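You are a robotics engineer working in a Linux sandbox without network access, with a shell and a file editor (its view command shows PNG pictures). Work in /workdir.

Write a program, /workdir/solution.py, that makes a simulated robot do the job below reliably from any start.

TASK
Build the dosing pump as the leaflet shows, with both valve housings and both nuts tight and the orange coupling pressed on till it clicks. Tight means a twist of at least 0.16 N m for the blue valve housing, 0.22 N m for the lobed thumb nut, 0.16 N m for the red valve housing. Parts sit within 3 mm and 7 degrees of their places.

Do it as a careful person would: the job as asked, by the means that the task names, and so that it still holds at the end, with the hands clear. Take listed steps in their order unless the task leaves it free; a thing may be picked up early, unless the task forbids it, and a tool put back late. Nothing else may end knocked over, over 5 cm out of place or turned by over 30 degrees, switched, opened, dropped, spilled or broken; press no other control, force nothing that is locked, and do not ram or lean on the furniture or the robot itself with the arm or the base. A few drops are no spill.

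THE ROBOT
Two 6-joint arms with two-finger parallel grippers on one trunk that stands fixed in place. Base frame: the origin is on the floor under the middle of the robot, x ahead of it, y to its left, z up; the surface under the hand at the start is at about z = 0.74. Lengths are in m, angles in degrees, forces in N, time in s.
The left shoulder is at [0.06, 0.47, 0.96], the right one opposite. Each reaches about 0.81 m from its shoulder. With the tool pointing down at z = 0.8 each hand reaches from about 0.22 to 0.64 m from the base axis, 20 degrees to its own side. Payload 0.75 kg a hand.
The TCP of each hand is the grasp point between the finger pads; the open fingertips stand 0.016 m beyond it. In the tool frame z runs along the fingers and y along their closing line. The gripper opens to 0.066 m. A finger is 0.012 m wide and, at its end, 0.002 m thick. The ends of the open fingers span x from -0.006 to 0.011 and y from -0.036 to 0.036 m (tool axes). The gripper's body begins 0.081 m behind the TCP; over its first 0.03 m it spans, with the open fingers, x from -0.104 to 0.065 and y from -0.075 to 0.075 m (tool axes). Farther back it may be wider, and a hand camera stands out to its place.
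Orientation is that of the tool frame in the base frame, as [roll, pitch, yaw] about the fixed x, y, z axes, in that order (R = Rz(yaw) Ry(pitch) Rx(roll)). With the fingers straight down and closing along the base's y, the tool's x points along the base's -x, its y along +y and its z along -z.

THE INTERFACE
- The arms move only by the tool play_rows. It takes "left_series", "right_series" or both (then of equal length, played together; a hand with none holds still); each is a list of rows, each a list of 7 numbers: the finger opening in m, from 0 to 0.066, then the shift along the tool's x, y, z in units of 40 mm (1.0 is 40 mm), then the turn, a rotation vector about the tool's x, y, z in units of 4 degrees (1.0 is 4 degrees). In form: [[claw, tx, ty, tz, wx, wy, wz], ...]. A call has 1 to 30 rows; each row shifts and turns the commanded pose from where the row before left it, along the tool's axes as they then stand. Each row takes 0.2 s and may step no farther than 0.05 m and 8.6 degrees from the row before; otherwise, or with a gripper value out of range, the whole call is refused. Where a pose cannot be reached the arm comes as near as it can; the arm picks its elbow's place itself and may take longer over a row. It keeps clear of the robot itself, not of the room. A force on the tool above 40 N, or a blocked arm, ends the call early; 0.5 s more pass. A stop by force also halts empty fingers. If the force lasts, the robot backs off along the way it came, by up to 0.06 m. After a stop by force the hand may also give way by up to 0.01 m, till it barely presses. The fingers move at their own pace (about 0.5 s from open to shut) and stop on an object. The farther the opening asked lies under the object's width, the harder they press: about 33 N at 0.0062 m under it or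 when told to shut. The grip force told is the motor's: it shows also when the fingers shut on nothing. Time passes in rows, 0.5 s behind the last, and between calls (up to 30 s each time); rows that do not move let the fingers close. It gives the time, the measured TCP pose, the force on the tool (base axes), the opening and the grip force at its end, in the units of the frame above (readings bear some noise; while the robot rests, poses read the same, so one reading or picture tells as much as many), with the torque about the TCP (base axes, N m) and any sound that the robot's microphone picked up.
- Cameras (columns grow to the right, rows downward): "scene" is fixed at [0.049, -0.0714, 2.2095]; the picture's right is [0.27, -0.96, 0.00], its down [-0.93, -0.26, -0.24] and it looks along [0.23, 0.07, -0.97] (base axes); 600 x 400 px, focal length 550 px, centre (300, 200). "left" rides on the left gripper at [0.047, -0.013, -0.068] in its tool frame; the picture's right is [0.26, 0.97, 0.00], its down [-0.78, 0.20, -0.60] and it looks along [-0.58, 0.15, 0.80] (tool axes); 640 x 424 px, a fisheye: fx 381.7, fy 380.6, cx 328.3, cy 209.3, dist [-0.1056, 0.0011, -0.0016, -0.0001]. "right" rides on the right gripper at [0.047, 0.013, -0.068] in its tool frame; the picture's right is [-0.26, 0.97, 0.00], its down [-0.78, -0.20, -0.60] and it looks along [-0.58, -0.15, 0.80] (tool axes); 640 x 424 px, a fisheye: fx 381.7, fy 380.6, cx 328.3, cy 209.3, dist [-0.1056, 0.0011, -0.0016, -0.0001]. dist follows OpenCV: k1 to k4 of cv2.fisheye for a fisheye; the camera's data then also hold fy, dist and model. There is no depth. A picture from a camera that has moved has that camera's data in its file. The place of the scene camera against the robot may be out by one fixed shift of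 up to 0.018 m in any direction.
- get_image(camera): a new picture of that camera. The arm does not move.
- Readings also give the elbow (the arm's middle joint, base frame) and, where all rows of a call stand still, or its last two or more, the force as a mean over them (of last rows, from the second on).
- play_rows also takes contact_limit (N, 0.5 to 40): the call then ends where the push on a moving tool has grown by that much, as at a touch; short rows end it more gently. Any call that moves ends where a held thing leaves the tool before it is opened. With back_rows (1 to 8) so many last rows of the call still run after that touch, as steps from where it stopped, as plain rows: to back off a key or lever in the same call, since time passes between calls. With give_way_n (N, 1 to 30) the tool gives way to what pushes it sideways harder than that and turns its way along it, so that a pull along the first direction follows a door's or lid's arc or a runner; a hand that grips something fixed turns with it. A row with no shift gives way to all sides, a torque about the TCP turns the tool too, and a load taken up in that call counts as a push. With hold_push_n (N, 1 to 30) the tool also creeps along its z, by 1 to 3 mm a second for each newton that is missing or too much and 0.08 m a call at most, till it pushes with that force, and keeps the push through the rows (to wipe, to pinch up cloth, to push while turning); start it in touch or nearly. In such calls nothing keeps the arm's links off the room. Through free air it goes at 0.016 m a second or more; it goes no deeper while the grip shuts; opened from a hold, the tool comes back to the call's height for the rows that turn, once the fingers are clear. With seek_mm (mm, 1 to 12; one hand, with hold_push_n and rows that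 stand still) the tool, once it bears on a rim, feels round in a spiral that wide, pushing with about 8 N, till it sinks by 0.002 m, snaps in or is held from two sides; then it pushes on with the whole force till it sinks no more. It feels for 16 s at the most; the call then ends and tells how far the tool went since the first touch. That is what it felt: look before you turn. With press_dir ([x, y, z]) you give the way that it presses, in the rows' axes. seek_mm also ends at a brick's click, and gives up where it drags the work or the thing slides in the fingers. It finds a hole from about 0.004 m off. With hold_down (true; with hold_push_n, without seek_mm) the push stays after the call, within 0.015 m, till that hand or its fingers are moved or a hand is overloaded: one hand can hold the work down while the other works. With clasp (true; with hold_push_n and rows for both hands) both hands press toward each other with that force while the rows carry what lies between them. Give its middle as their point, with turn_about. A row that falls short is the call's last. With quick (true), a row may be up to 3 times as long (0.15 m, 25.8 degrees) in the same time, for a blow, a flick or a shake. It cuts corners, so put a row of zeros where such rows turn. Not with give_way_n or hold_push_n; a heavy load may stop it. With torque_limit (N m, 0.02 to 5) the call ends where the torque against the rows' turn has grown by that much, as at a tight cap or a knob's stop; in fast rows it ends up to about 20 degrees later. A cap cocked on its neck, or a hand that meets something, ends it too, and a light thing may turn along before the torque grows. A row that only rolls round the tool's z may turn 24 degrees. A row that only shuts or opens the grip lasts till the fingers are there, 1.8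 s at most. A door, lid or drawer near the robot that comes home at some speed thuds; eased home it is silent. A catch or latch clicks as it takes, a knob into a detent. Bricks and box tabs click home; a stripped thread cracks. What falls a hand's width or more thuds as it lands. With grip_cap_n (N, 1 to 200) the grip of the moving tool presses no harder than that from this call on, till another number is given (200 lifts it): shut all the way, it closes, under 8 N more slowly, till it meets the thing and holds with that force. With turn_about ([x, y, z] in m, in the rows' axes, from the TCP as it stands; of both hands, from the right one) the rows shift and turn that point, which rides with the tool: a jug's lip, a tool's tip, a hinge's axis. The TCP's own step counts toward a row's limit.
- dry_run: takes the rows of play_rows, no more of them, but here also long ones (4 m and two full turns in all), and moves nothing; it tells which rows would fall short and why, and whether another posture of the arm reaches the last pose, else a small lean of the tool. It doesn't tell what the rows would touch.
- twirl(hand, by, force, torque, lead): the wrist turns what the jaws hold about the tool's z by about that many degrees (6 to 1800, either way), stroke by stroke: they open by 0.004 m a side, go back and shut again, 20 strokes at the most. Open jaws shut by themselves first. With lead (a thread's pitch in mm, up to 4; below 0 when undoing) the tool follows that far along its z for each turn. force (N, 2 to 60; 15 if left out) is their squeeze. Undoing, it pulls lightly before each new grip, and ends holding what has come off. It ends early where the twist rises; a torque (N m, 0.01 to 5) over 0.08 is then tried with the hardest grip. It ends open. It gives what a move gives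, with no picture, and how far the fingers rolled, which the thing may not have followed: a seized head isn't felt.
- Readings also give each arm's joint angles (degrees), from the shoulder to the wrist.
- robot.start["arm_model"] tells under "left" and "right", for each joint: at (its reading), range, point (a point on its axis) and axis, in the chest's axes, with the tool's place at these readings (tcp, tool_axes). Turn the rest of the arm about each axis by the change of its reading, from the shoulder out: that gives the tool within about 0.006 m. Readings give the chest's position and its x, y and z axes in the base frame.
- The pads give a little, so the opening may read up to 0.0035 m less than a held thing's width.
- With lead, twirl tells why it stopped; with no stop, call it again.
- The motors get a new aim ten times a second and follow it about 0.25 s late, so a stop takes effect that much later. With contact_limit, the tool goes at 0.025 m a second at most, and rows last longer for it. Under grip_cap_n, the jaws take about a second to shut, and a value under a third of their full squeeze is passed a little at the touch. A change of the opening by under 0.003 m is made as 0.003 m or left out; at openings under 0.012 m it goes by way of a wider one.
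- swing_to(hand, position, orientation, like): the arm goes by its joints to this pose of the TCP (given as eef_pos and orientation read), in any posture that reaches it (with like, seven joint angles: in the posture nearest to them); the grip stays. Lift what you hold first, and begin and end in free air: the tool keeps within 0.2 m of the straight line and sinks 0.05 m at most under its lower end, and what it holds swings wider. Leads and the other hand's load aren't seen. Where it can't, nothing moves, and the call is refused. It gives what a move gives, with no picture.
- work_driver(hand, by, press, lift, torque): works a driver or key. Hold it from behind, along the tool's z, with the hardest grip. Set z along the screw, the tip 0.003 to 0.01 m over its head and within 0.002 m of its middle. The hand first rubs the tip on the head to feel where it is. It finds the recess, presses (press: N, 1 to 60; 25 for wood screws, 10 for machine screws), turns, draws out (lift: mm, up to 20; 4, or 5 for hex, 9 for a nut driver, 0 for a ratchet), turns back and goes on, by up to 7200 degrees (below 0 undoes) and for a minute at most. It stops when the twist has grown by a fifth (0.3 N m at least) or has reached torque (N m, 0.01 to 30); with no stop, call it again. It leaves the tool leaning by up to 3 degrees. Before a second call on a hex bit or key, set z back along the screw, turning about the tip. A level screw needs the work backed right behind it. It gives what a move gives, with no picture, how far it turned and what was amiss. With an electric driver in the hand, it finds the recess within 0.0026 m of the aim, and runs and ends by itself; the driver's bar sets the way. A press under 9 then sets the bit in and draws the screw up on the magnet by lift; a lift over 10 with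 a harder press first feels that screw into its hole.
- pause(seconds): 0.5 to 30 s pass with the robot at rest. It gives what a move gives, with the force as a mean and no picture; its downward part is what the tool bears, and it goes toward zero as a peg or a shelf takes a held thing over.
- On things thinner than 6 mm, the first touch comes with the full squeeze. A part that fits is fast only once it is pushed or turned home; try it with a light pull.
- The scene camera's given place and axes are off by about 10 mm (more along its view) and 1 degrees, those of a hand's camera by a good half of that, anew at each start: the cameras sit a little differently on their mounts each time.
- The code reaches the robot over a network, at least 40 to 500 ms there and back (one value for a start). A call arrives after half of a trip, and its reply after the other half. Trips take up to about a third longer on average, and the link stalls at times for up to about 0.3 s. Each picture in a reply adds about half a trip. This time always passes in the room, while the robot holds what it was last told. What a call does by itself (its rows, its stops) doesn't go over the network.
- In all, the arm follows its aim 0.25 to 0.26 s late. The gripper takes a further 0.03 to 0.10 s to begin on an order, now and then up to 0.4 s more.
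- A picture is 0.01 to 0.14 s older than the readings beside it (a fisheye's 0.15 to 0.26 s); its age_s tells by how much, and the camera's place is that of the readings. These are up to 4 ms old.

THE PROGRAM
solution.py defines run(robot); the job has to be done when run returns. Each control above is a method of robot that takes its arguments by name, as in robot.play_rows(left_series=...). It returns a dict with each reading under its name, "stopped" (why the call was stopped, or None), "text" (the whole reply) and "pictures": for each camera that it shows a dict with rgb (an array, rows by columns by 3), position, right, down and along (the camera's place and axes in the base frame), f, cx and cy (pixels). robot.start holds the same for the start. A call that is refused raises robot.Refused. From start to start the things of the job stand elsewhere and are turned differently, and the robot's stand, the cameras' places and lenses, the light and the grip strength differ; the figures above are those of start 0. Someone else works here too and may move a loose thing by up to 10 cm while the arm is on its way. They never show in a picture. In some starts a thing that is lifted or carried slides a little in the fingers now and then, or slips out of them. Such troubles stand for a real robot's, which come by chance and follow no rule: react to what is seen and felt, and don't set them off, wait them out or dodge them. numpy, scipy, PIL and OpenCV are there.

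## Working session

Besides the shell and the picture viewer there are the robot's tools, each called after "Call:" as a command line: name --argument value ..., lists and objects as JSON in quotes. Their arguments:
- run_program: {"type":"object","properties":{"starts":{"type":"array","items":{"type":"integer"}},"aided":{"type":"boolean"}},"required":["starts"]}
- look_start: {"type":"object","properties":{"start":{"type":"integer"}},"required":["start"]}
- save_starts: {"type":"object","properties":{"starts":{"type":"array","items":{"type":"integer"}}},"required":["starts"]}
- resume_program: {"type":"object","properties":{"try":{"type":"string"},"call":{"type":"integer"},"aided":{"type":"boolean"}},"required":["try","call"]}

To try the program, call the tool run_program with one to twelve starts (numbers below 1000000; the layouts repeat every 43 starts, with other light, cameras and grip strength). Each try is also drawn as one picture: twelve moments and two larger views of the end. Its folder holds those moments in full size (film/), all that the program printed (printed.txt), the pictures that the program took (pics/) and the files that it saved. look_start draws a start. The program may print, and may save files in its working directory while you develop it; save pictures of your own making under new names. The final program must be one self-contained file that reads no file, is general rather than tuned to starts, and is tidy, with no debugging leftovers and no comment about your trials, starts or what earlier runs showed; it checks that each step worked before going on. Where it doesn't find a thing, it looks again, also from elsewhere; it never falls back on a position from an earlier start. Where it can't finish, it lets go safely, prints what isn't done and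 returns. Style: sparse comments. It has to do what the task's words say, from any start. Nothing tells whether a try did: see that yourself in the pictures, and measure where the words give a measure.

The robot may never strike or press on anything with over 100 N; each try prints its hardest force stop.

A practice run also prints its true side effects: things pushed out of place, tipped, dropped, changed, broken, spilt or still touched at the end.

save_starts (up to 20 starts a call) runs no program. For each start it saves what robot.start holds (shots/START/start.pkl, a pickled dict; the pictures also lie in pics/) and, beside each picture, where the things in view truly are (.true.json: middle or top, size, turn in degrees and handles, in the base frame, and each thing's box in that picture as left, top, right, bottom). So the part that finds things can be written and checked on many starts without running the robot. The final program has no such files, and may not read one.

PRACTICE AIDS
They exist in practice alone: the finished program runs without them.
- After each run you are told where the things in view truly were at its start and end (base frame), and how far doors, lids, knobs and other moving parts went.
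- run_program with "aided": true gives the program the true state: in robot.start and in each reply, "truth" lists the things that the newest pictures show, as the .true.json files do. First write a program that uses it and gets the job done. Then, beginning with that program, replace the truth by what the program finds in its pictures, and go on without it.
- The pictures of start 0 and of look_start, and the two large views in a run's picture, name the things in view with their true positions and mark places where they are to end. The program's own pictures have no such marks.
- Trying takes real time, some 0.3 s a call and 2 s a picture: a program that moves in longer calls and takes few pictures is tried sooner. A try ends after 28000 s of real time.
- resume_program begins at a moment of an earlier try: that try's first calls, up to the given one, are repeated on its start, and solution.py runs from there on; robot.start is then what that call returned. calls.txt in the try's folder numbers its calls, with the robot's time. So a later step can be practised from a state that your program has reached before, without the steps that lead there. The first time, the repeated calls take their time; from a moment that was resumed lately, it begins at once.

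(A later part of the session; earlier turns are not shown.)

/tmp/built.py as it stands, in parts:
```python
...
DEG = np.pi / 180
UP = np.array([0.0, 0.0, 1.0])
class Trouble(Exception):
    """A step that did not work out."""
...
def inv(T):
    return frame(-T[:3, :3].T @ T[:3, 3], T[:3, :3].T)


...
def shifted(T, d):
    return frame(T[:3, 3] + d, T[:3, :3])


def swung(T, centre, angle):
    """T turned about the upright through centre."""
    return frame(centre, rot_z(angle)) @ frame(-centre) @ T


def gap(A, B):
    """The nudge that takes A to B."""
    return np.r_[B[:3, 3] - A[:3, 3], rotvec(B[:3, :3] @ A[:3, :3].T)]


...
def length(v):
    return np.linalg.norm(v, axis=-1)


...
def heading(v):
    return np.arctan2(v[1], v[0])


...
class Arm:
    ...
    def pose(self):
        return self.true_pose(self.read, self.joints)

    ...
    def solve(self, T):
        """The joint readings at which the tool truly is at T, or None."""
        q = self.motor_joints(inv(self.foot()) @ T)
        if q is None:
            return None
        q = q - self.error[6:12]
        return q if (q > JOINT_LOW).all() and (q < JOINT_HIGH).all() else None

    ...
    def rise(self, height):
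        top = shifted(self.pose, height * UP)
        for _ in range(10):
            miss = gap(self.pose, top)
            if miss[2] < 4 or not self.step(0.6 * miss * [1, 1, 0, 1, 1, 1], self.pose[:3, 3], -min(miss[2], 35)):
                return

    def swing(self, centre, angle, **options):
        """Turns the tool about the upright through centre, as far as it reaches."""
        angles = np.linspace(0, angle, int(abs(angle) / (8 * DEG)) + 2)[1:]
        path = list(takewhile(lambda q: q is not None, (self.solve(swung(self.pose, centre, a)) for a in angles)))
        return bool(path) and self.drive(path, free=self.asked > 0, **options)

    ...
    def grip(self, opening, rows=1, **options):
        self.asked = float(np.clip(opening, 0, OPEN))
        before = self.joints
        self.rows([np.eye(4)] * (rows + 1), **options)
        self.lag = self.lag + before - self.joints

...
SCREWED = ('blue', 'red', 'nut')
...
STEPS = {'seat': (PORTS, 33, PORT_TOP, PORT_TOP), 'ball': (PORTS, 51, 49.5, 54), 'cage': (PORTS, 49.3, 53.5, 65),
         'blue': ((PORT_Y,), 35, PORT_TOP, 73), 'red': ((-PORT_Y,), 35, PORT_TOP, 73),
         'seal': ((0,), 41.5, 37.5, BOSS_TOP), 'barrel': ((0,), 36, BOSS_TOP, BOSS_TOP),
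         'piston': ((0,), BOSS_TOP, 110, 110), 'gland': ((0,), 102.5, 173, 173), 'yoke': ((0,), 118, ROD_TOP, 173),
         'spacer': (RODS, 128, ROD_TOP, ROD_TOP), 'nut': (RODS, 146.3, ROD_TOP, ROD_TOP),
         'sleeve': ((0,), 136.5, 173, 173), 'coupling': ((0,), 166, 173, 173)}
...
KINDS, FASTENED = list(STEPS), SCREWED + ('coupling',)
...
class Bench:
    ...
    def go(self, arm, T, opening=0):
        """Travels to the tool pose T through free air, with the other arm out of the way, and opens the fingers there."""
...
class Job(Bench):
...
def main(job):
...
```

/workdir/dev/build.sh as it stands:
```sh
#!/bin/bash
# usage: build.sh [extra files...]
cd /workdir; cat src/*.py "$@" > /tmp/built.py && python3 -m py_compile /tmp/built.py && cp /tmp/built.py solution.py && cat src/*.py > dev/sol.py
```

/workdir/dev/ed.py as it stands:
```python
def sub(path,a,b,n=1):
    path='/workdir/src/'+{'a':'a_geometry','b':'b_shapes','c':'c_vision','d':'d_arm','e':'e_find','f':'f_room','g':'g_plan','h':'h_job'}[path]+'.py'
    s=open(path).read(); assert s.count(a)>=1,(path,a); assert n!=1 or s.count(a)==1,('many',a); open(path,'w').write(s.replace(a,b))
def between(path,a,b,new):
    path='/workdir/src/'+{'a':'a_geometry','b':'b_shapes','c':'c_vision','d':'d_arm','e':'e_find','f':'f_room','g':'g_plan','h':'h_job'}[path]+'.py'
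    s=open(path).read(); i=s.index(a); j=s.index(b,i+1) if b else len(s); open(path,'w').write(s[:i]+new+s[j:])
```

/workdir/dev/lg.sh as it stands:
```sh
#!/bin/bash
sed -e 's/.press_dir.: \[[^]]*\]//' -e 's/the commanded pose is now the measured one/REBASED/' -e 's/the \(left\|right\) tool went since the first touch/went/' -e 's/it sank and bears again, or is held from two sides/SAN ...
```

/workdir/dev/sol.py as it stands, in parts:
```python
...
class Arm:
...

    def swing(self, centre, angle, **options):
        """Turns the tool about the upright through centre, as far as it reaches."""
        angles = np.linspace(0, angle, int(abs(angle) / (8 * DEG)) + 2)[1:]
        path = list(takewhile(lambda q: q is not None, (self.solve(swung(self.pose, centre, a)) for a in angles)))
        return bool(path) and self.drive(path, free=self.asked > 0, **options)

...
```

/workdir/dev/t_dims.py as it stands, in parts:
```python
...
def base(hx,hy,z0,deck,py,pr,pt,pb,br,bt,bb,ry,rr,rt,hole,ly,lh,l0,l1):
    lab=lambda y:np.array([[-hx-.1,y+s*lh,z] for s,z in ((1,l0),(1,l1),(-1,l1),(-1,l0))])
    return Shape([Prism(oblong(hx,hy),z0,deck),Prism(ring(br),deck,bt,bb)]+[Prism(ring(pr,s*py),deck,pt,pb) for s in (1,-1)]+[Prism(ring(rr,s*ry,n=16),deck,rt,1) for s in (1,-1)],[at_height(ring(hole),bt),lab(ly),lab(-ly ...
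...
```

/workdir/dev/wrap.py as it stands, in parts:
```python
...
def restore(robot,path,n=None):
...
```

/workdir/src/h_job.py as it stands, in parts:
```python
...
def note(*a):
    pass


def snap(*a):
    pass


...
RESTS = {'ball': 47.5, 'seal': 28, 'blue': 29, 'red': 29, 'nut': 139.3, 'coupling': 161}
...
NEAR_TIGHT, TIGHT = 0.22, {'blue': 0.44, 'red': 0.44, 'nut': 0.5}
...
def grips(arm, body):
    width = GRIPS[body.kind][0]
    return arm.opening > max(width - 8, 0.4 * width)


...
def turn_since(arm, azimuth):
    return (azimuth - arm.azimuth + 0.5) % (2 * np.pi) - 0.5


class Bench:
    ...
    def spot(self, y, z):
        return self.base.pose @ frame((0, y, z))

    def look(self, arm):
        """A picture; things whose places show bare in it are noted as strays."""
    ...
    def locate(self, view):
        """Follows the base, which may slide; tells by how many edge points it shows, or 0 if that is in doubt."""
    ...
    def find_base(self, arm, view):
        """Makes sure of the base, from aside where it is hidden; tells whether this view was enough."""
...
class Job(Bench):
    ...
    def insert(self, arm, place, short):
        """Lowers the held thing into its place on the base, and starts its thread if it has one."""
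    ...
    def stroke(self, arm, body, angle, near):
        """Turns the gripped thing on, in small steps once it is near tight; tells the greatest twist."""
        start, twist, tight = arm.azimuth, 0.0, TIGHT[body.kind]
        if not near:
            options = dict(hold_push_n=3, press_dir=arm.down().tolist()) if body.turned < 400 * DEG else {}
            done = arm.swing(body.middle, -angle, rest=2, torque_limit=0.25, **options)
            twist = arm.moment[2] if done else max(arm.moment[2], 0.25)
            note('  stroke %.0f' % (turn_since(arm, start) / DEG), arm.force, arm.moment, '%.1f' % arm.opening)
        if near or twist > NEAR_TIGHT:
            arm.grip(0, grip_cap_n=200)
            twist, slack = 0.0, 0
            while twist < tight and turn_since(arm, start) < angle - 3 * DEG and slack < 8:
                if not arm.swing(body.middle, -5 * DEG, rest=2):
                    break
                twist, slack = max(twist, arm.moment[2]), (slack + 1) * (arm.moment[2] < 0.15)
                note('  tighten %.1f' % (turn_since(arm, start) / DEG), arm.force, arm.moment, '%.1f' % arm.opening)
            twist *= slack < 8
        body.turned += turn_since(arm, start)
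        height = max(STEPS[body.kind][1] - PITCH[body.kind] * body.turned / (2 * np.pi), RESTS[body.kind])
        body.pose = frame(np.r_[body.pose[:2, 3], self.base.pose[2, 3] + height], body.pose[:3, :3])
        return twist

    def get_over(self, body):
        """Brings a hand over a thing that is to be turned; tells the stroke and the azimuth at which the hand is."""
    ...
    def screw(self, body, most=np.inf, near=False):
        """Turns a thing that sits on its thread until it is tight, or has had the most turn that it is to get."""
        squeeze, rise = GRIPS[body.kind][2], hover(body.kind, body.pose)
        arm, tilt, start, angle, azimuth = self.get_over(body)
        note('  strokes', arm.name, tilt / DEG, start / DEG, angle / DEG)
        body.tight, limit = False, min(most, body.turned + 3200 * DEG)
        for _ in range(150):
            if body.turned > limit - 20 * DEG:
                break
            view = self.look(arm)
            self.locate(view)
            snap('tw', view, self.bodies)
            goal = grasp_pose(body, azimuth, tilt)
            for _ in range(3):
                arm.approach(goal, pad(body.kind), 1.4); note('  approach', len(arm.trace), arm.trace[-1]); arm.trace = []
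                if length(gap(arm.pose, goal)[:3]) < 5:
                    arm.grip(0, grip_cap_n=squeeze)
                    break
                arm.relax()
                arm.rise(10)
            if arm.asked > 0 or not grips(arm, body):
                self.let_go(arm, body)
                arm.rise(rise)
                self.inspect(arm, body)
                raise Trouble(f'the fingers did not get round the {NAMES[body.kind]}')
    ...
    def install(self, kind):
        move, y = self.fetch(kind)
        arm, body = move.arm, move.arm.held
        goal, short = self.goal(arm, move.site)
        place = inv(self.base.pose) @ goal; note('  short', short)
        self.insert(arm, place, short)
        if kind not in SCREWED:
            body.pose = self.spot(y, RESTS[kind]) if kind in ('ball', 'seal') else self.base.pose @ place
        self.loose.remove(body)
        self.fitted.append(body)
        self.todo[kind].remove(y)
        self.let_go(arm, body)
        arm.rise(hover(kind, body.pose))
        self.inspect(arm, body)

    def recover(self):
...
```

```bash
cd /workdir; dev/lg.sh 049_start99 170 | awk '$1>=1195 && $1<=1292' | cut -c1-150 | head -110; dev/lg.sh 049_start99 200 | awk '$1>=1025 && $1<=1195' | grep -e strokes -e 'tight [TF]' -e gauge -e '>>'
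```

```text
1195   tighten 142.9 [-10.3  10.    1.4] [-0.16 -0.31  0.49] 32.6
1196   tighten 145.2 [-7.9  9.   1.1] [-0.09 -0.24  0.49] 32.6
1197   tighten 147.5 [-9.5 10.3  1.7] [-0.37 -0.52  0.54] 32.9
1200   tight True after 2367
1203   base support 0.77 n 647 [-1.6  1.5 -0.6] z -0.3 yaw -0.8
1203   gauge nut support 0.69 [ 0.1  0.4 -0.6] z 138.7 own 0.83
1207   strokes right 7.2 123.86315439587484 195.0
1208   base support 0.71 n 487 [ 1.  -1.9  0.4] z 0.1 yaw -0.2
1212   approach 5 [-0.1  0.4  1.6  0.4 -0.2 -0.1]
1214     >> {'torque_limit': 0.25} stop3: the torque grew by the amount asked; REBASED
1214   stroke 7 [-5.1 -4.  -6.3] [ 0.05  0.1  -0.17] 32.6
1216   tighten 9.4 [7.2 7.8 2.5] [-0.2   0.16  0.12] 32.6
1217   tighten 11.9 [ 3.5  4.4 -2. ] [ 0.27 -0.33  0.14] 32.6
1218   tighten 14.6 [ 2.8  3.2 -2.3] [ 0.27 -0.46  0.15] 32.6
1219   tighten 17.2 [ 0.9  1.1 -4.2] [ 0.38 -0.55  0.15] 32.6
1220   tighten 19.5 [ 0.5  2.2 -3.7] [ 0.34 -0.5   0.18] 32.6
1221   tighten 22.0 [-0.9  0.8 -4.7] [ 0.37 -0.48  0.17] 32.6
1222   tighten 24.7 [ 0.9  1.2 -4. ] [ 0.25 -0.43  0.18] 32.6
1223   tighten 27.4 [ 1.   0.6 -3.5] [ 0.26 -0.37  0.18] 32.6
1224   tighten 30.2 [ 1.5  0.2 -2.5] [ 0.27 -0.37  0.16] 32.6
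1225   tighten 33.1 [ 4.1  4.5 -1.5] [ 0.21 -0.22  0.19] 32.6
1226   tighten 35.9 [ 0.3 -0.2 -5.5] [ 0.32 -0.41  0.12] 32.6
1227   tighten 38.8 [ 4.8  5.9 -0.7] [ 0.08 -0.19  0.18] 32.6
1228   tighten 41.6 [ 0.  -0.4 -4.4] [ 0.2  -0.17  0.18] 32.6
1229   tighten 44.4 [-1.1 -1.1 -4.9] [ 0.22 -0.16  0.15] 32.6
1230   tighten 47.4 [7.8 8.5 2.7] [-0.14  0.44  0.18] 32.6
1231   tighten 50.4 [8.2 8.9 2.6] [-0.04  0.51  0.22] 32.6
1232   tighten 53.3 [7.1 7.  3.9] [-0.04  0.55  0.21] 32.6
1233   tighten 56.2 [6.3 5.7 3.5] [-0.04  0.54  0.19] 32.6
1234   tighten 59.2 [ 6.8  6.1 -0.1] [-0.04  0.5   0.21] 32.6
1235   tighten 61.8 [ -1.7  -2.4 -10.7] [ 0.22 -0.08  0.2 ] 32.6
1236   tighten 64.7 [ 5.2  4.9 -2.9] [0.11 0.47 0.19] 32.6
1237   tighten 67.6 [ 5.2  4.6 -3.4] [0.14 0.48 0.18] 32.6
1238   tighten 70.7 [ 3.4  3.  -5.1] [0.26 0.35 0.19] 32.6
1239   tighten 73.7 [ 4.   4.3 -5.7] [0.24 0.37 0.16] 32.6
1240   tighten 76.7 [ 3.8  2.  -6.5] [0.24 0.35 0.17] 32.6
1241   tighten 79.6 [ 2.9  2.6 -7.3] [0.28 0.34 0.19] 32.6
1242   tighten 82.6 [ 4.8  4.6 -5.2] [0.19 0.44 0.22] 32.6
1243   tighten 85.4 [ 4.3  5.2 -6.2] [0.22 0.08 0.19] 32.6
1244   tighten 87.9 [ -4.6  -6.3 -17.2] [ 0.13 -0.13  0.2 ] 32.6
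1245   tighten 90.3 [  0.5  -1.7 -13. ] [0.07 0.17 0.23] 32.6
1246   tighten 93.1 [-4.3 -7.1  1.8] [0.23 0.13 0.2 ] 32.6
1247   tighten 95.9 [-4.7 -6.4  3.1] [0.14 0.29 0.19] 32.6
1248   tighten 98.6 [-5.1 -8.4  4.1] [0.27 0.25 0.22] 32.6
1249   tighten 101.3 [-6.4 -9.4  4.1] [0.26 0.22 0.17] 32.6
1250   tighten 104.3 [-7.5 -8.7  0.4] [0.55 0.15 0.22] 32.6
1251   tighten 106.9 [-6.9 -9.9  0.8] [0.56 0.14 0.21] 32.6
1252   tighten 109.6 [-7.1 -9.6  0.1] [0.59 0.16 0.22] 32.6
1253   tighten 112.2 [ -8.4 -11.5   1.8] [0.61 0.18 0.18] 32.6
1254   tighten 114.9 [-5.  -7.5  4.2] [0.5  0.32 0.27] 32.6
1255   tighten 117.5 [ -7.7 -12.    0.5] [0.7  0.16 0.25] 32.6
1256   tighten 120.1 [ -8.1 -13.9   0.1] [0.72 0.15 0.22] 32.6
1257   tighten 122.6 [ -9.2 -13.3   0.9] [ 0.74 -0.02  0.23] 32.6
1258   tighten 125.1 [ -6.4 -10.8   0.4] [0.52 0.03 0.21] 32.6
1259   tighten 127.6 [ -7.2 -10.2  -0.1] [ 0.47 -0.05  0.22] 32.6
1260   tighten 130.1 [ -8.8 -12.    0.7] [ 0.82 -0.05  0.24] 32.6
1261   tighten 132.7 [ -9.8 -12.6   0.5] [ 0.83 -0.05  0.18] 32.6
1262   tighten 135.4 [-10.4 -12.2   0.2] [ 0.68 -0.13  0.21] 32.6
1263   tighten 138.0 [ -9.6 -12.3  -1.2] [ 0.82 -0.22  0.21] 32.6
1264   tighten 140.6 [ -8.6 -11.6  -1.7] [ 0.51 -0.16  0.21] 32.6
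1265   tighten 143.2 [ -9.1 -11.5  -0.9] [ 0.54 -0.18  0.22] 32.6
1266   tighten 145.8 [ -9.8 -13.1  -2.6] [ 0.77 -0.25  0.28] 32.6
1267   tighten 148.4 [-10.3 -11.7 -11.6] [ 0.72 -0.42  0.23] 32.6
1268   tighten 151.0 [ -9.4 -11.5 -15.1] [ 0.71 -0.33  0.26] 32.6
1269   tighten 153.7 [ -5.4  -6.8 -11.1] [ 0.53 -0.23  0.22] 32.9
1270   tighten 156.3 [ -9.8 -11.5 -13.9] [ 0.66 -0.38  0.27] 32.9
1271   tighten 159.0 [5.  5.5 0.5] [ 0.19 -0.15  0.19] 32.9
1272   tighten 161.7 [ -8.8 -11.  -12.8] [ 0.6  -0.33  0.21] 32.9
1273   tighten 164.3 [ -9.1 -10.6 -13.9] [ 0.59 -0.41  0.18] 32.9
1274   tighten 166.8 [-10.7 -11.3 -12.9] [ 0.51 -0.35  0.18] 32.9
1275   tighten 169.5 [-4.  -4.7 -8. ] [ 0.4  -0.26  0.19] 32.9
1276   tighten 172.2 [ -9.1  -9.8 -13.6] [ 0.49 -0.36  0.22] 32.9
1277   tighten 174.7 [-0.2 -1.7 -6.2] [ 0.33 -0.29  0.17] 32.9
1278   tighten 177.3 [ -7.8 -10.1 -12.9] [ 0.43 -0.35  0.24] 32.9
1279   tighten 180.0 [ -6.1  -7.9 -11.2] [ 0.4  -0.35  0.25] 32.9
1280   tighten 182.8 [ -7.7  -8.8 -12.9] [ 0.35 -0.34  0.21] 32.9
1281   tighten 185.5 [ -7.7  -8.3 -12.1] [ 0.32 -0.36  0.22] 32.9
1282   tighten 188.4 [6.8 6.9 3.6] [-0.26  0.23  0.23] 32.9
1283   tighten 190.9 [ -9.2  -9.6 -13.3] [ 0.37 -0.43  0.19] 32.9
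1284   tighten 193.7 [ -8.9 -10.5 -12.8] [ 0.35 -0.51  0.21] 32.9
1288   base support 0.66 n 89 [2.9 1.6 1.1] z 1.2 yaw -1.4
1292     >> {} right hand out of reach, approached as far as the arm can: row 9 (row 9: joint 6 at its end (1 is at the shoulder); short by 0.001 m an
1292   approach 2 [   0.2    1.4  -24.9  -13.     4.3 -174.5]
1027   gauge nut support 0.49 [ 0.2 -0.2  0.8] z 141.0 own 0.86
1055   gauge nut support 0.61 [-0.8  0.4 -0. ] z 146.0 own 0.87
1060   strokes left 7.2 6.001333209684326 165.0
1174     >> {'torque_limit': 0.25} stop12: the torque grew by the amount asked; REBASED
```

```bash
cd /workdir; cp -r src src_049; cd dev; cat > e_tmp.py <<'E'
from ed import *
sub('d','''    def swing(self, centre, angle, **options):
        """Turns the tool about the upright through centre, as far as it reaches."""
        angles = np.linspace(0, angle, int(abs(angle) / (8 * DEG)) + 2)[1:]
        path = list(takewhile(lambda q: q is not None, (self.solve(swung(self.pose, centre, a)) for a in angles)))
''','''    def swing(self, centre, angle, first=None, **options):
        """Turns the tool on about the upright through centre as far as it reaches, on the circle of a first pose if given."""
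        here = self.pose if first is None else swung(first, centre, heading(self.pose[:, 1]) - heading(first[:, 1]))
        angles = np.linspace(0, angle, int(abs(angle) / (8 * DEG)) + 2)[1:]
        path = list(takewhile(lambda q: q is not None, (self.solve(swung(here, centre, a)) for a in angles)))
''')
sub('h','''        start, twist, tight = arm.azimuth, 0.0, TIGHT[body.kind]
''','''        first, start, twist, tight = arm.pose, arm.azimuth, 0.0, TIGHT[body.kind]
''')
sub('h','''arm.swing(body.middle, -5 * DEG, rest=2):''','''arm.swing(body.middle, -5 * DEG, first, rest=2):''')
sub('h','''note('  tighten %.1f' % (turn_since(arm, start) / DEG), arm.force, arm.moment, '%.1f' % arm.opening)''',
'''note('  tighten %.1f' % (turn_since(arm, start) / DEG), arm.force, arm.moment, '%.1f' % arm.opening, (gap(swung(first, body.middle, -turn_since(arm, start)), arm.pose) / [1, 1, 1, DEG, DEG, DEG]).round(1))''')
sub('h','''            view = self.look(arm)
            self.locate(view)
            snap('tw', view, self.bodies)
''','''            view = self.look(arm)
            snap('tw', view, self.bodies)
            if not self.locate(view) or abs(turn_since(arm, azimuth)) > 20 * DEG:
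                note('  ANEW')
                arm.rise(rise)
                self.find_base(arm, self.look(arm))
                arm, tilt, start, angle, azimuth = self.get_over(body)
''')
sub('h','''        self.insert(arm, place, short)
        if kind not in SCREWED:
            body.pose = self.spot(y, RESTS[kind]) if kind in ('ball', 'seal') else self.base.pose @ place
''','''        try:
            self.insert(arm, place, short)
        except Trouble:
            # A thing that slips out of the fingers right over its place may fall into it.
            arm.grip(0, rows=4)
            if grips(arm, body) or length(gap(self.base.pose @ place, arm.pose @ arm.grasp)[:2]) > 30:
                raise
            note('  FELL over its place')
        body.pose = self.spot(y, RESTS[kind]) if kind in ('ball', 'seal') else self.base.pose @ place
''')
E
python3 e_tmp.py; cd ..; grep -n "body.pose = frame(np.r_\[body.pose" -B3 -A2 src/h_job.py; sed -n '/def pick/,/def check_hold/p' src/h_job.py
```

```text
599-            twist *= slack < 8
600-        body.turned += turn_since(arm, start)
601-        height = max(STEPS[body.kind][1] - PITCH[body.kind] * body.turned / (2 * np.pi), RESTS[body.kind])
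602:        body.pose = frame(np.r_[body.pose[:2, 3], self.base.pose[2, 3] + height], body.pose[:3, :3])
603-        return twist
604-
    def pick(self, body, move):
        arm, (width, _, squeeze) = move.arm, GRIPS[body.kind]
        for _ in range(3):
            self.go(arm, shifted(plain(body) @ move.grip, hover(body.kind, body.pose) * UP), min(width + 20, OPEN))
            view, was = self.look(arm), body.pose
            support, score = self.confirm(view, body, 7 if body.kind == 'piston' else 12), Patch(view, body).score
            note('  look', body.kind, 'support %.2f' % support, 'patch %.2f' % score, gap(was, body.pose)[:2].round(1), 'tilt %.0f' % (arm.tilt / DEG), (arm.joints / DEG).round())
            if support < (0.25 if score > 0.6 else 0.36):
                snap('gone', view, self.bodies)
                self.lose(body)
                raise Trouble(f'the {NAMES[body.kind]} is no longer there')
            if length(gap(was, body.pose)[:2]) < 6:
                break
        goal = plain(body) @ move.grip
        body.tried.append((arm, goal[:3, :3]))
        arm.approach(goal, move.pad)
        note('  approach', len(arm.trace), arm.trace[-1]); arm.trace = []
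        if length(gap(arm.pose, goal)[:3]) > 5:
            raise Trouble(f'the fingers did not get round the {NAMES[body.kind]}')
        arm.grip(0, grip_cap_n=squeeze)
        view, was = self.look(arm), body.pose
        support = self.confirm(view, body, 3)
        arm.traced = Traced(view, body, self.around(body))
        arm.hold(body, view.tool)
        arm.first_grasp = arm.grasp
        note('  shut %.1f' % arm.opening, arm.reply[arm.name + '_gripper_force'], 'support %.2f' % support, gap(was, body.pose)[:2].round(1), apply(arm.grasp, [0, 0, GRIPS[body.kind][1]]).round(1))
        snap('shut', view, self.bodies)
        arm.rise(25)
        self.check_hold(arm)

    def check_hold(self, arm):
```

```bash
cd /workdir; cat > dev/m2.py <<'E'
def run(robot):
    job=restore(robot,'/workdir/runs/049_start91/ck_red.pkl')
    for k in KINDS[KINDS.index('piston'):]: del STEPS[k]
    KINDS[:]=list(STEPS)
    job.clear_ahead=lambda kind:None
    main(job)
E
echo $(( $(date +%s)+170*60 )) > dev/deadline; dev/build.sh dev/wrap.py dev/m2.py; sed -n '650,656p' runs/049_start91/calls.txt | cut -c1-150
```

```text
650 911.2 s play_rows
651 912.5 s play_rows
652 914.0 s play_rows
653 915.1 s play_rows
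654 915.5 s get_image
655 918.4 s dry_run
656 922.2 s play_rows
```

Call:
resume_program --try "049_start91" --call 654 --aided true

```text
start 91: the program crashed; ended at 955 s after 32 calls; force stops 0; side effects: none; picture: runs/050_start91/film.png
truly, at the start (base frame, m): valve seat middle [0.315, 0.058, 0.75], turned 108.0 degrees; valve ball middle [0.404, -0.158, 0.748], turned 51.0 degrees; ball cage middle [0.37, -0.046, 0.751], turned -91.0 degrees; brass spacer middle [0.609, -0.065, 0.745], turned -47.0 degrees; valve seat middle [0.398, 0.011, 0.75], turned 74.0 degrees; valve ball middle [0.588, 0.033, 0.748], turned 31.0 degrees; ball cage middle [0.342, 0.107, 0.751], turned -27.0 degrees; brass spacer middle [0.579, -0.113, 0.745], turned -118.0 degrees; barrel seal middle [0.532, 0.405, 0.744], turned -164.0 degrees; pump barrel middle [0.35, 0.288, 0.777], turned -132.0 degrees; pump piston middle [0.455, -0.398, 0.805], turned 14.0 degrees; rod gland middle [0.362, -0.502, 0.757], turned 166.0 degrees; pump yoke middle [0.329, -0.302, 0.745], turned -93.0 degrees; stroke sleeve middle [0.479, -0.477, 0.751], turned 147.0 degrees; blue valve housing middle [0.435, 0.275, 0.765], turned 180.0 degrees; lobed thumb nut middle [0.59, -0.368, 0.752], turned -90.0 degrees
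truly, at the end (base frame, m): brass spacer middle [0.531, -0.417, 0.745], turned 31.0 degrees; brass spacer middle [0.579, -0.113, 0.745], turned -118.0 degrees; barrel seal middle [0.48, -0.051, 0.779], turned -62.0 degrees; pump barrel middle [0.35, 0.288, 0.777], turned -132.0 degrees; pump piston middle [0.455, -0.398, 0.805], turned 14.0 degrees; rod gland middle [0.362, -0.502, 0.757], turned 166.0 degrees; pump yoke middle [0.329, -0.302, 0.745], turned -93.0 degrees; stroke sleeve middle [0.479, -0.477, 0.751], turned 147.0 degrees; blue valve housing middle [0.48, 0.051, 0.794], turned 168.0 degrees; lobed thumb nut middle [0.59, -0.368, 0.752], turned -90.0 degrees; red valve housing middle [0.477, -0.153, 0.803], turned 114.0 degrees; lobed thumb nut middle [0.4, -0.326, 0.752], turned 24.0 degrees; rod coupling middle [0.679, -0.093, 0.752], turned -10.0 degrees; pump block middle [0.479, -0.051, 0.814], turned -91.0 degrees; ball rest middle [0.445, 0.175, 0.744], turned -90.0 degrees; leaflet middle [0.836, -0.075, 0.873], turned -87.0 degrees
all last):
  File "solution.py", line 2333, in main
    job.build()
    ~~~~~~~~~^^
  File "solution.py", line 2313, in build
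    stage(self, kind)
    ~~~~~^^^^^^^^^^^^
  File "solution.py", line 2401, in stage
    if PX.n>SEEN[0] and PX.t: truth(job); checkpoint(job,name)
                                          ~~~~~~~~~~^^^^^^^^^^
  File "solution.py", line 2362, in checkpoint
    pickle.dump(dict(n=PX.n,job={k:v for k,v in job.__dict__.items() if k not in('arms','loose','fitted','base','missed','strays','taken')},loose=[st(b) for b in job.loose],fitted=[st(b) for b in job.fitted],base=st(job.base),
    ~~~~~~~~~~~^^^^^^^^^^^^^^^^^^^^^^^^^^^^^^^^^^^^^^^^^^^^^^^^^^^^^^^^^^^^^^^^^^^^^^^^^^^^^^^^^^^^^^^^^^^^^^^^^^^^^^^^^^^^^^^^^^^^^^^^^^^^^^^^^^^^^^^^^^^^^^^^^^^^^^^^^^^^^^^^^^^^^^^^^^^^^^^^^^^^^^^^^^^^^^^^^^^^^^^^^^^^^^^^^^^
        arms=[{**a.__dict__,'traced':None,'held':job.loose.index(a.held) if a.held else None} for a in job.arms]),open(f'ck_{name}.pkl','wb'))
        ^^^^^^^^^^^^^^^^^^^^^^^^^^^^^^^^^^^^^^^^^^^^^^^^^^^^^^^^^^^^^^^^^^^^^^^^^^^^^^^^^^^^^^^^^^^^^^^^^^^^^^^^^^^^^^^^^^^^^^^^^^^^^^^^^^^^^^
AttributeError: Can't get local object 'run.<locals>.<lambda>'

During handling of the above exception, another exception occurred:

Traceback (most recent call last):
  File "solution.py", line 707, in allows
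    return 'fall short' not in self.robot.dry_run(**self.series(poses))['text']
                               ^^^^^^^^^^^^^^^^^^
AttributeError: 'NoneType' object has no attribute 'dry_run'

During handling of the above exception, another exception occurred:

Traceback (most recent call last):
  File "solution.py", line 2408, in run
    main(job)
    ~~~~^^^^^
  File "solution.py", line 2338, in main
    job.withdraw()
    ~~~~~~~~~~~~^^
  File "solution.py", line 2323, in withdraw
    self.travel(arm, arm.true_at(arm.home()))
    ~~~~~~~~~~~^^^^^^^^^^^^^^^^^^^^^^^^^^^^^^
  File "solution.py", line 1622, in travel
    path = self.room(arm.held).route(arm, T, laden(arm, arm.opening))
  File "solution.py", line 1306, in route
    if arm.allows(path):
       ~~~~~~~~~~^^^^^^
  File "solution.py", line 708, in allows
    except self.robot.Refused:
           ^^^^^^^^^^^^^^^^^^
AttributeError: 'NoneType' object has no attribute 'Refused'
```

```bash
cd /workdir; dev/lg.sh 050_start91 200 | tail -16; sed -i 's/job.clear_ahead=lambda kind:None/Job.clear_ahead=lambda s,kind:None/' dev/m2.py; dev/build.sh dev/wrap.py dev/m2.py
```

```text
 654 MOVE seal left cost 10.1 at [535. 406. 744.] to [481. -51. 782.]
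 659   look seal support 0.65 patch 0.82 [-0.5 -0.8] tilt 47 [  7.  60.  56. -30. 101. 138.]
 664   approach 6 [ 0.3  0.4  1.3  0.1 -0.3  0.3]
 666   shut 5.0 15.1 support 0.60 [-0.6  0.6] [ 8.3 19.7 13.3]
 669   hold 5.0 n 227 support 0.87 fav 0.33 [-0.  0. -0.] [-0.  0.  0.] est lean 0.3 foot [533.1 406.3 765.8]
 669   short 1.5
 673   hold 4.0 n 227 support 0.62 fav 0.48 [4.2 0.5 4. ] [ 0.1 -1.5 -0.1] est lean 2.8 foot [484.5 -49.  794.7]
 673   base support 0.67 n 1361 [0.2 0.6 1.1] z 1.2 yaw -0.9
 679   approach True 7 off [-0.5  0.7  2.2] tilt [-0.4 -0.4 -0.4] F [-2.6  4.1  2.3] t 948.8
 681   approach True 3 off [-0.7  0.6 -0.2] tilt [-0.3 -0.2 -0.3] F [-4.5  7.4  2.7] t 950.3
 686   base support 0.75 n 1182 [ 0.  -0.4 -0. ] z 1.1 yaw -0.9
 686   gauge seal support 0.26 [-0.2 -0.3  3.6] z 31.6 own 0.35
 686   TRUTH seat [  -5. -102.] z33 t0; ball [  -5. -102.] z47 t10; cage [  -5. -101.] z50 t0; seat [ -2. 102.] z33 t0; ball [ -2. 102.] z47 t8; cage [ -2. 102.] z50 t0; seal [-2. -0.] z25 t19; blue [
```

Call:
resume_program --try "049_start91" --call 654 --aided true

```text
start 91: the program ran to its end; ended at 995 s after 61 calls; force stops 0; side effects: none; picture: runs/051_start91/film.png
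truly, at the start (base frame, m): valve seat middle [0.315, 0.058, 0.75], turned 108.0 degrees; valve ball middle [0.404, -0.158, 0.748], turned 51.0 degrees; ball cage middle [0.37, -0.046, 0.751], turned -91.0 degrees; brass spacer middle [0.609, -0.065, 0.745], turned -47.0 degrees; valve seat middle [0.398, 0.011, 0.75], turned 74.0 degrees; valve ball middle [0.588, 0.033, 0.748], turned 31.0 degrees; ball cage middle [0.342, 0.107, 0.751], turned -27.0 degrees; brass spacer middle [0.579, -0.113, 0.745], turned -118.0 degrees; barrel seal middle [0.532, 0.405, 0.744], turned -164.0 degrees; pump barrel middle [0.35, 0.288, 0.777], turned -132.0 degrees; pump piston middle [0.455, -0.398, 0.805], turned 14.0 degrees; rod gland middle [0.362, -0.502, 0.757], turned 166.0 degrees; pump yoke middle [0.329, -0.302, 0.745], turned -93.0 degrees; stroke sleeve middle [0.479, -0.477, 0.751], turned 147.0 degrees; blue valve housing middle [0.435, 0.275, 0.765], turned 180.0 degrees; lobed thumb nut middle [0.59, -0.368, 0.752], turned -90.0 degrees
truly, at the end (base frame, m): brass spacer middle [0.531, -0.417, 0.745], turned 31.0 degrees; brass spacer middle [0.579, -0.113, 0.745], turned -118.0 degrees; barrel seal middle [0.478, -0.051, 0.772], turned -57.0 degrees; pump barrel middle [0.479, -0.051, 0.813], turned -76.0 degrees; pump piston middle [0.455, -0.398, 0.805], turned 14.0 degrees; rod gland middle [0.362, -0.502, 0.757], turned 166.0 degrees; pump yoke middle [0.329, -0.302, 0.745], turned -93.0 degrees; stroke sleeve middle [0.479, -0.477, 0.751], turned 147.0 degrees; blue valve housing middle [0.48, 0.051, 0.794], turned 168.0 degrees; lobed thumb nut middle [0.59, -0.368, 0.752], turned -90.0 degrees; red valve housing middle [0.477, -0.153, 0.803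], turned 114.0 degrees; lobed thumb nut middle [0.4, -0.326, 0.752], turned 24.0 degrees; rod coupling middle [0.679, -0.093, 0.752], turned -10.0 degrees
The pump is built.
```

```bash
cd /workdir; cat > dev/m2.py <<'E'
def run(robot):
    job=restore(robot,'/workdir/runs/049_start91/ck_red.pkl')
    for k in KINDS[KINDS.index('piston'):]: del STEPS[k]
    KINDS[:]=list(STEPS)
    Job.clear_ahead=lambda s,kind:None
    real=Job.insert; done=set()
    def insert(s,arm,place,short):
        kind=arm.held.kind
        if kind in done or kind!='seal': return real(s,arm,place,short)
        done.add(kind)
        s.go(arm,shifted(s.base.pose@place,18*UP)@inv(arm.grasp)); arm.grip(14)
        raise Trouble('test drop')
    Job.insert=insert
    main(job)
E
dev/build.sh dev/wrap.py dev/m2.py
```

```text
(no output)
```

Call:
resume_program --try "049_start91" --call 654 --aided true

```text
start 91: the program ran to its end; ended at 1008 s after 56 calls; force stops 0; side effects: none; picture: runs/052_start91/film.png
truly, at the start (base frame, m): valve seat middle [0.315, 0.058, 0.75], turned 108.0 degrees; valve ball middle [0.404, -0.158, 0.748], turned 51.0 degrees; ball cage middle [0.37, -0.046, 0.751], turned -91.0 degrees; brass spacer middle [0.609, -0.065, 0.745], turned -47.0 degrees; valve seat middle [0.398, 0.011, 0.75], turned 74.0 degrees; valve ball middle [0.588, 0.033, 0.748], turned 31.0 degrees; ball cage middle [0.342, 0.107, 0.751], turned -27.0 degrees; brass spacer middle [0.579, -0.113, 0.745], turned -118.0 degrees; barrel seal middle [0.532, 0.405, 0.744], turned -164.0 degrees; pump barrel middle [0.35, 0.288, 0.777], turned -132.0 degrees; pump piston middle [0.455, -0.398, 0.805], turned 14.0 degrees; rod gland middle [0.362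, -0.502, 0.757], turned 166.0 degrees; pump yoke middle [0.329, -0.302, 0.745], turned -93.0 degrees; stroke sleeve middle [0.479, -0.477, 0.751], turned 147.0 degrees; blue valve housing middle [0.435, 0.275, 0.765], turned 180.0 degrees; lobed thumb nut middle [0.59, -0.368, 0.752], turned -90.0 degrees
truly, at the end (base frame, m): brass spacer middle [0.531, -0.417, 0.745], turned 31.0 degrees; brass spacer middle [0.579, -0.113, 0.745], turned -118.0 degrees; barrel seal middle [0.479, -0.051, 0.772], turned -56.0 degrees; pump barrel middle [0.479, -0.051, 0.813], turned -74.0 degrees; pump piston middle [0.455, -0.398, 0.805], turned 14.0 degrees; rod gland middle [0.362, -0.502, 0.757], turned 166.0 degrees; pump yoke middle [0.329, -0.302, 0.745], turned -93.0 degrees; stroke sleeve middle [0.479, -0.477, 0.751], turned 147.0 degrees; blue valve housing middle [0.48, 0.051, 0.794], turned 168.0 degrees; lobed thumb nut middle [0.59, -0.368, 0.752], turned -90.0 degrees; red valve housing middle [0.477, -0.153, 0.803], turned 114.0 degrees; lobed thumb nut middle [0.4, -0.326, 0.752], turned 24.0 degrees; rod coupling middle [0.679, -0.093, 0.752], turned -10.0 degrees
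The pump is built.
```

```bash
cd /workdir; dev/lg.sh 052_start91 250 | sed 's/TRUTH.*seal/TRUTH seal/' | head -50
```

```text
 654 MOVE seal left cost 10.1 at [535. 406. 744.] to [481. -51. 782.]
 659   look seal support 0.68 patch 0.83 [-0.3 -0.8] tilt 46 [  7.  60.  55. -30. 101. 138.]
 663   approach 5 [ 0.2  0.5  0.1 -0.   0.   0.1]
 665   shut 4.7 13.4 support 0.64 [ 0.7 -0.6] [ 8.7 20.  14.2]
 668   hold 4.7 n 231 support 0.89 fav 0.33 [ 0. -0.  0.] [ 0.   0.1 -0. ] est lean 0.2 foot [534.4 404.4 765.7]
 668   short 0
 672   FELL over its place
 677   base support 0.79 n 1119 [0.3 0.5 0.9] z 1.0 yaw -0.9
 677   gauge seal support 0.37 [0.1 1.  1.5] z 29.5 own 0.32
 677   TRUTH seal [-2.  0.] z27 t22; blue [ -2. 101.] z29 t0; red [  -5. -103.] z29 t0; base [-3. -1.] z0 t0;
 677 CHECKPOINT seal t 947.4 clock 21:34:33 cpu 4
 677 MOVE barrel left cost 7.8 at [352. 289. 777.] to [482. -50. 777.]
 681   look barrel support 0.82 patch 0.80 [ 0.5 -0. ] tilt 37 [-13.  22. 113. -35.  69. 135.]
 685   approach 5 [ 0.7 -0.2  0.4 -0.2 -0.1  0.1]
 687   shut 42.1 15.4 support 0.70 [-0.1  0.1] [ 5.3  0.4 11.1]
 689   hold 42.1 n 314 support 0.94 fav 0.33 [-0.1 -0.   0. ] [ 0. -0. -0.] est lean 0.5 foot [349.9 290.3 761.4]
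 689   short 0
 692   hold 42.1 n 314 support 0.76 fav 0.33 [-0.  -0.   0.1] [-0.  -0.1  0. ] est lean 1.1 foot [484.  -49.5 806.3]
 692   base support 0.67 n 401 [-1.  -1.8 -0.6] z 0.4 yaw -1.0
 697   approach True 6 off [-0.9 -0.2  8.1] tilt [-0.1  0.1 -0.1] F [-4.2  3.4  0.5] t 974.4
 698   press off [ 2.9 -1.5  3.9] tilt [-0.5 -0.3  0.2] F [-3.8  2.   5. ] t 976.1
 699   press off [ 2.9 -1.6  3.6] tilt [-0.5 -0.3  0.2] F [-2.9  2.4  4. ] t 977.7
 700     >> {'hold_push_n': 4, , 'seek_mm': 3} went: [-0.0018, -0.004, -0.0032]
 700   seek off [ 2.9 -6.5  0.5] tilt [-1.1 -1.6  2.1] F [ 6.4 -4.5  6.6] t 994.5
 701   hold 42.1 n 314 support 0.68 fav 0.55 [ 5.1  0.6 -6.1] [-0.2  7.3  0.2] est lean 6.2 foot [480.8 -50.9 779. ]
 706   base support 0.64 n 850 [0.9 1.4 0.7] z 1.0 yaw -0.7
 706   gauge barrel support 0.64 [-0.3  0.4  0.4] z 36.4 own 0.99
 706   TRUTH seal [-3. -0.] z28 t0; barrel [-3. -0.] z36 t0; blue [ -2. 102.] z29 t0; red [  -5. -102.] z29 t0; base [-3. -0.] z0 t0;
 706 CHECKPOINT barrel t 999.9 clock 21:35:48 cpu 7
```

```bash
cd /workdir; echo $(( $(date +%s)+170*60 )) > dev/deadline; dev/build.sh dev/wrap.py dev/m.py; tail -3 solution.py
```

```text
    SEEN[0]=PX.n
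def run(robot):
    main(fresh(robot))
```

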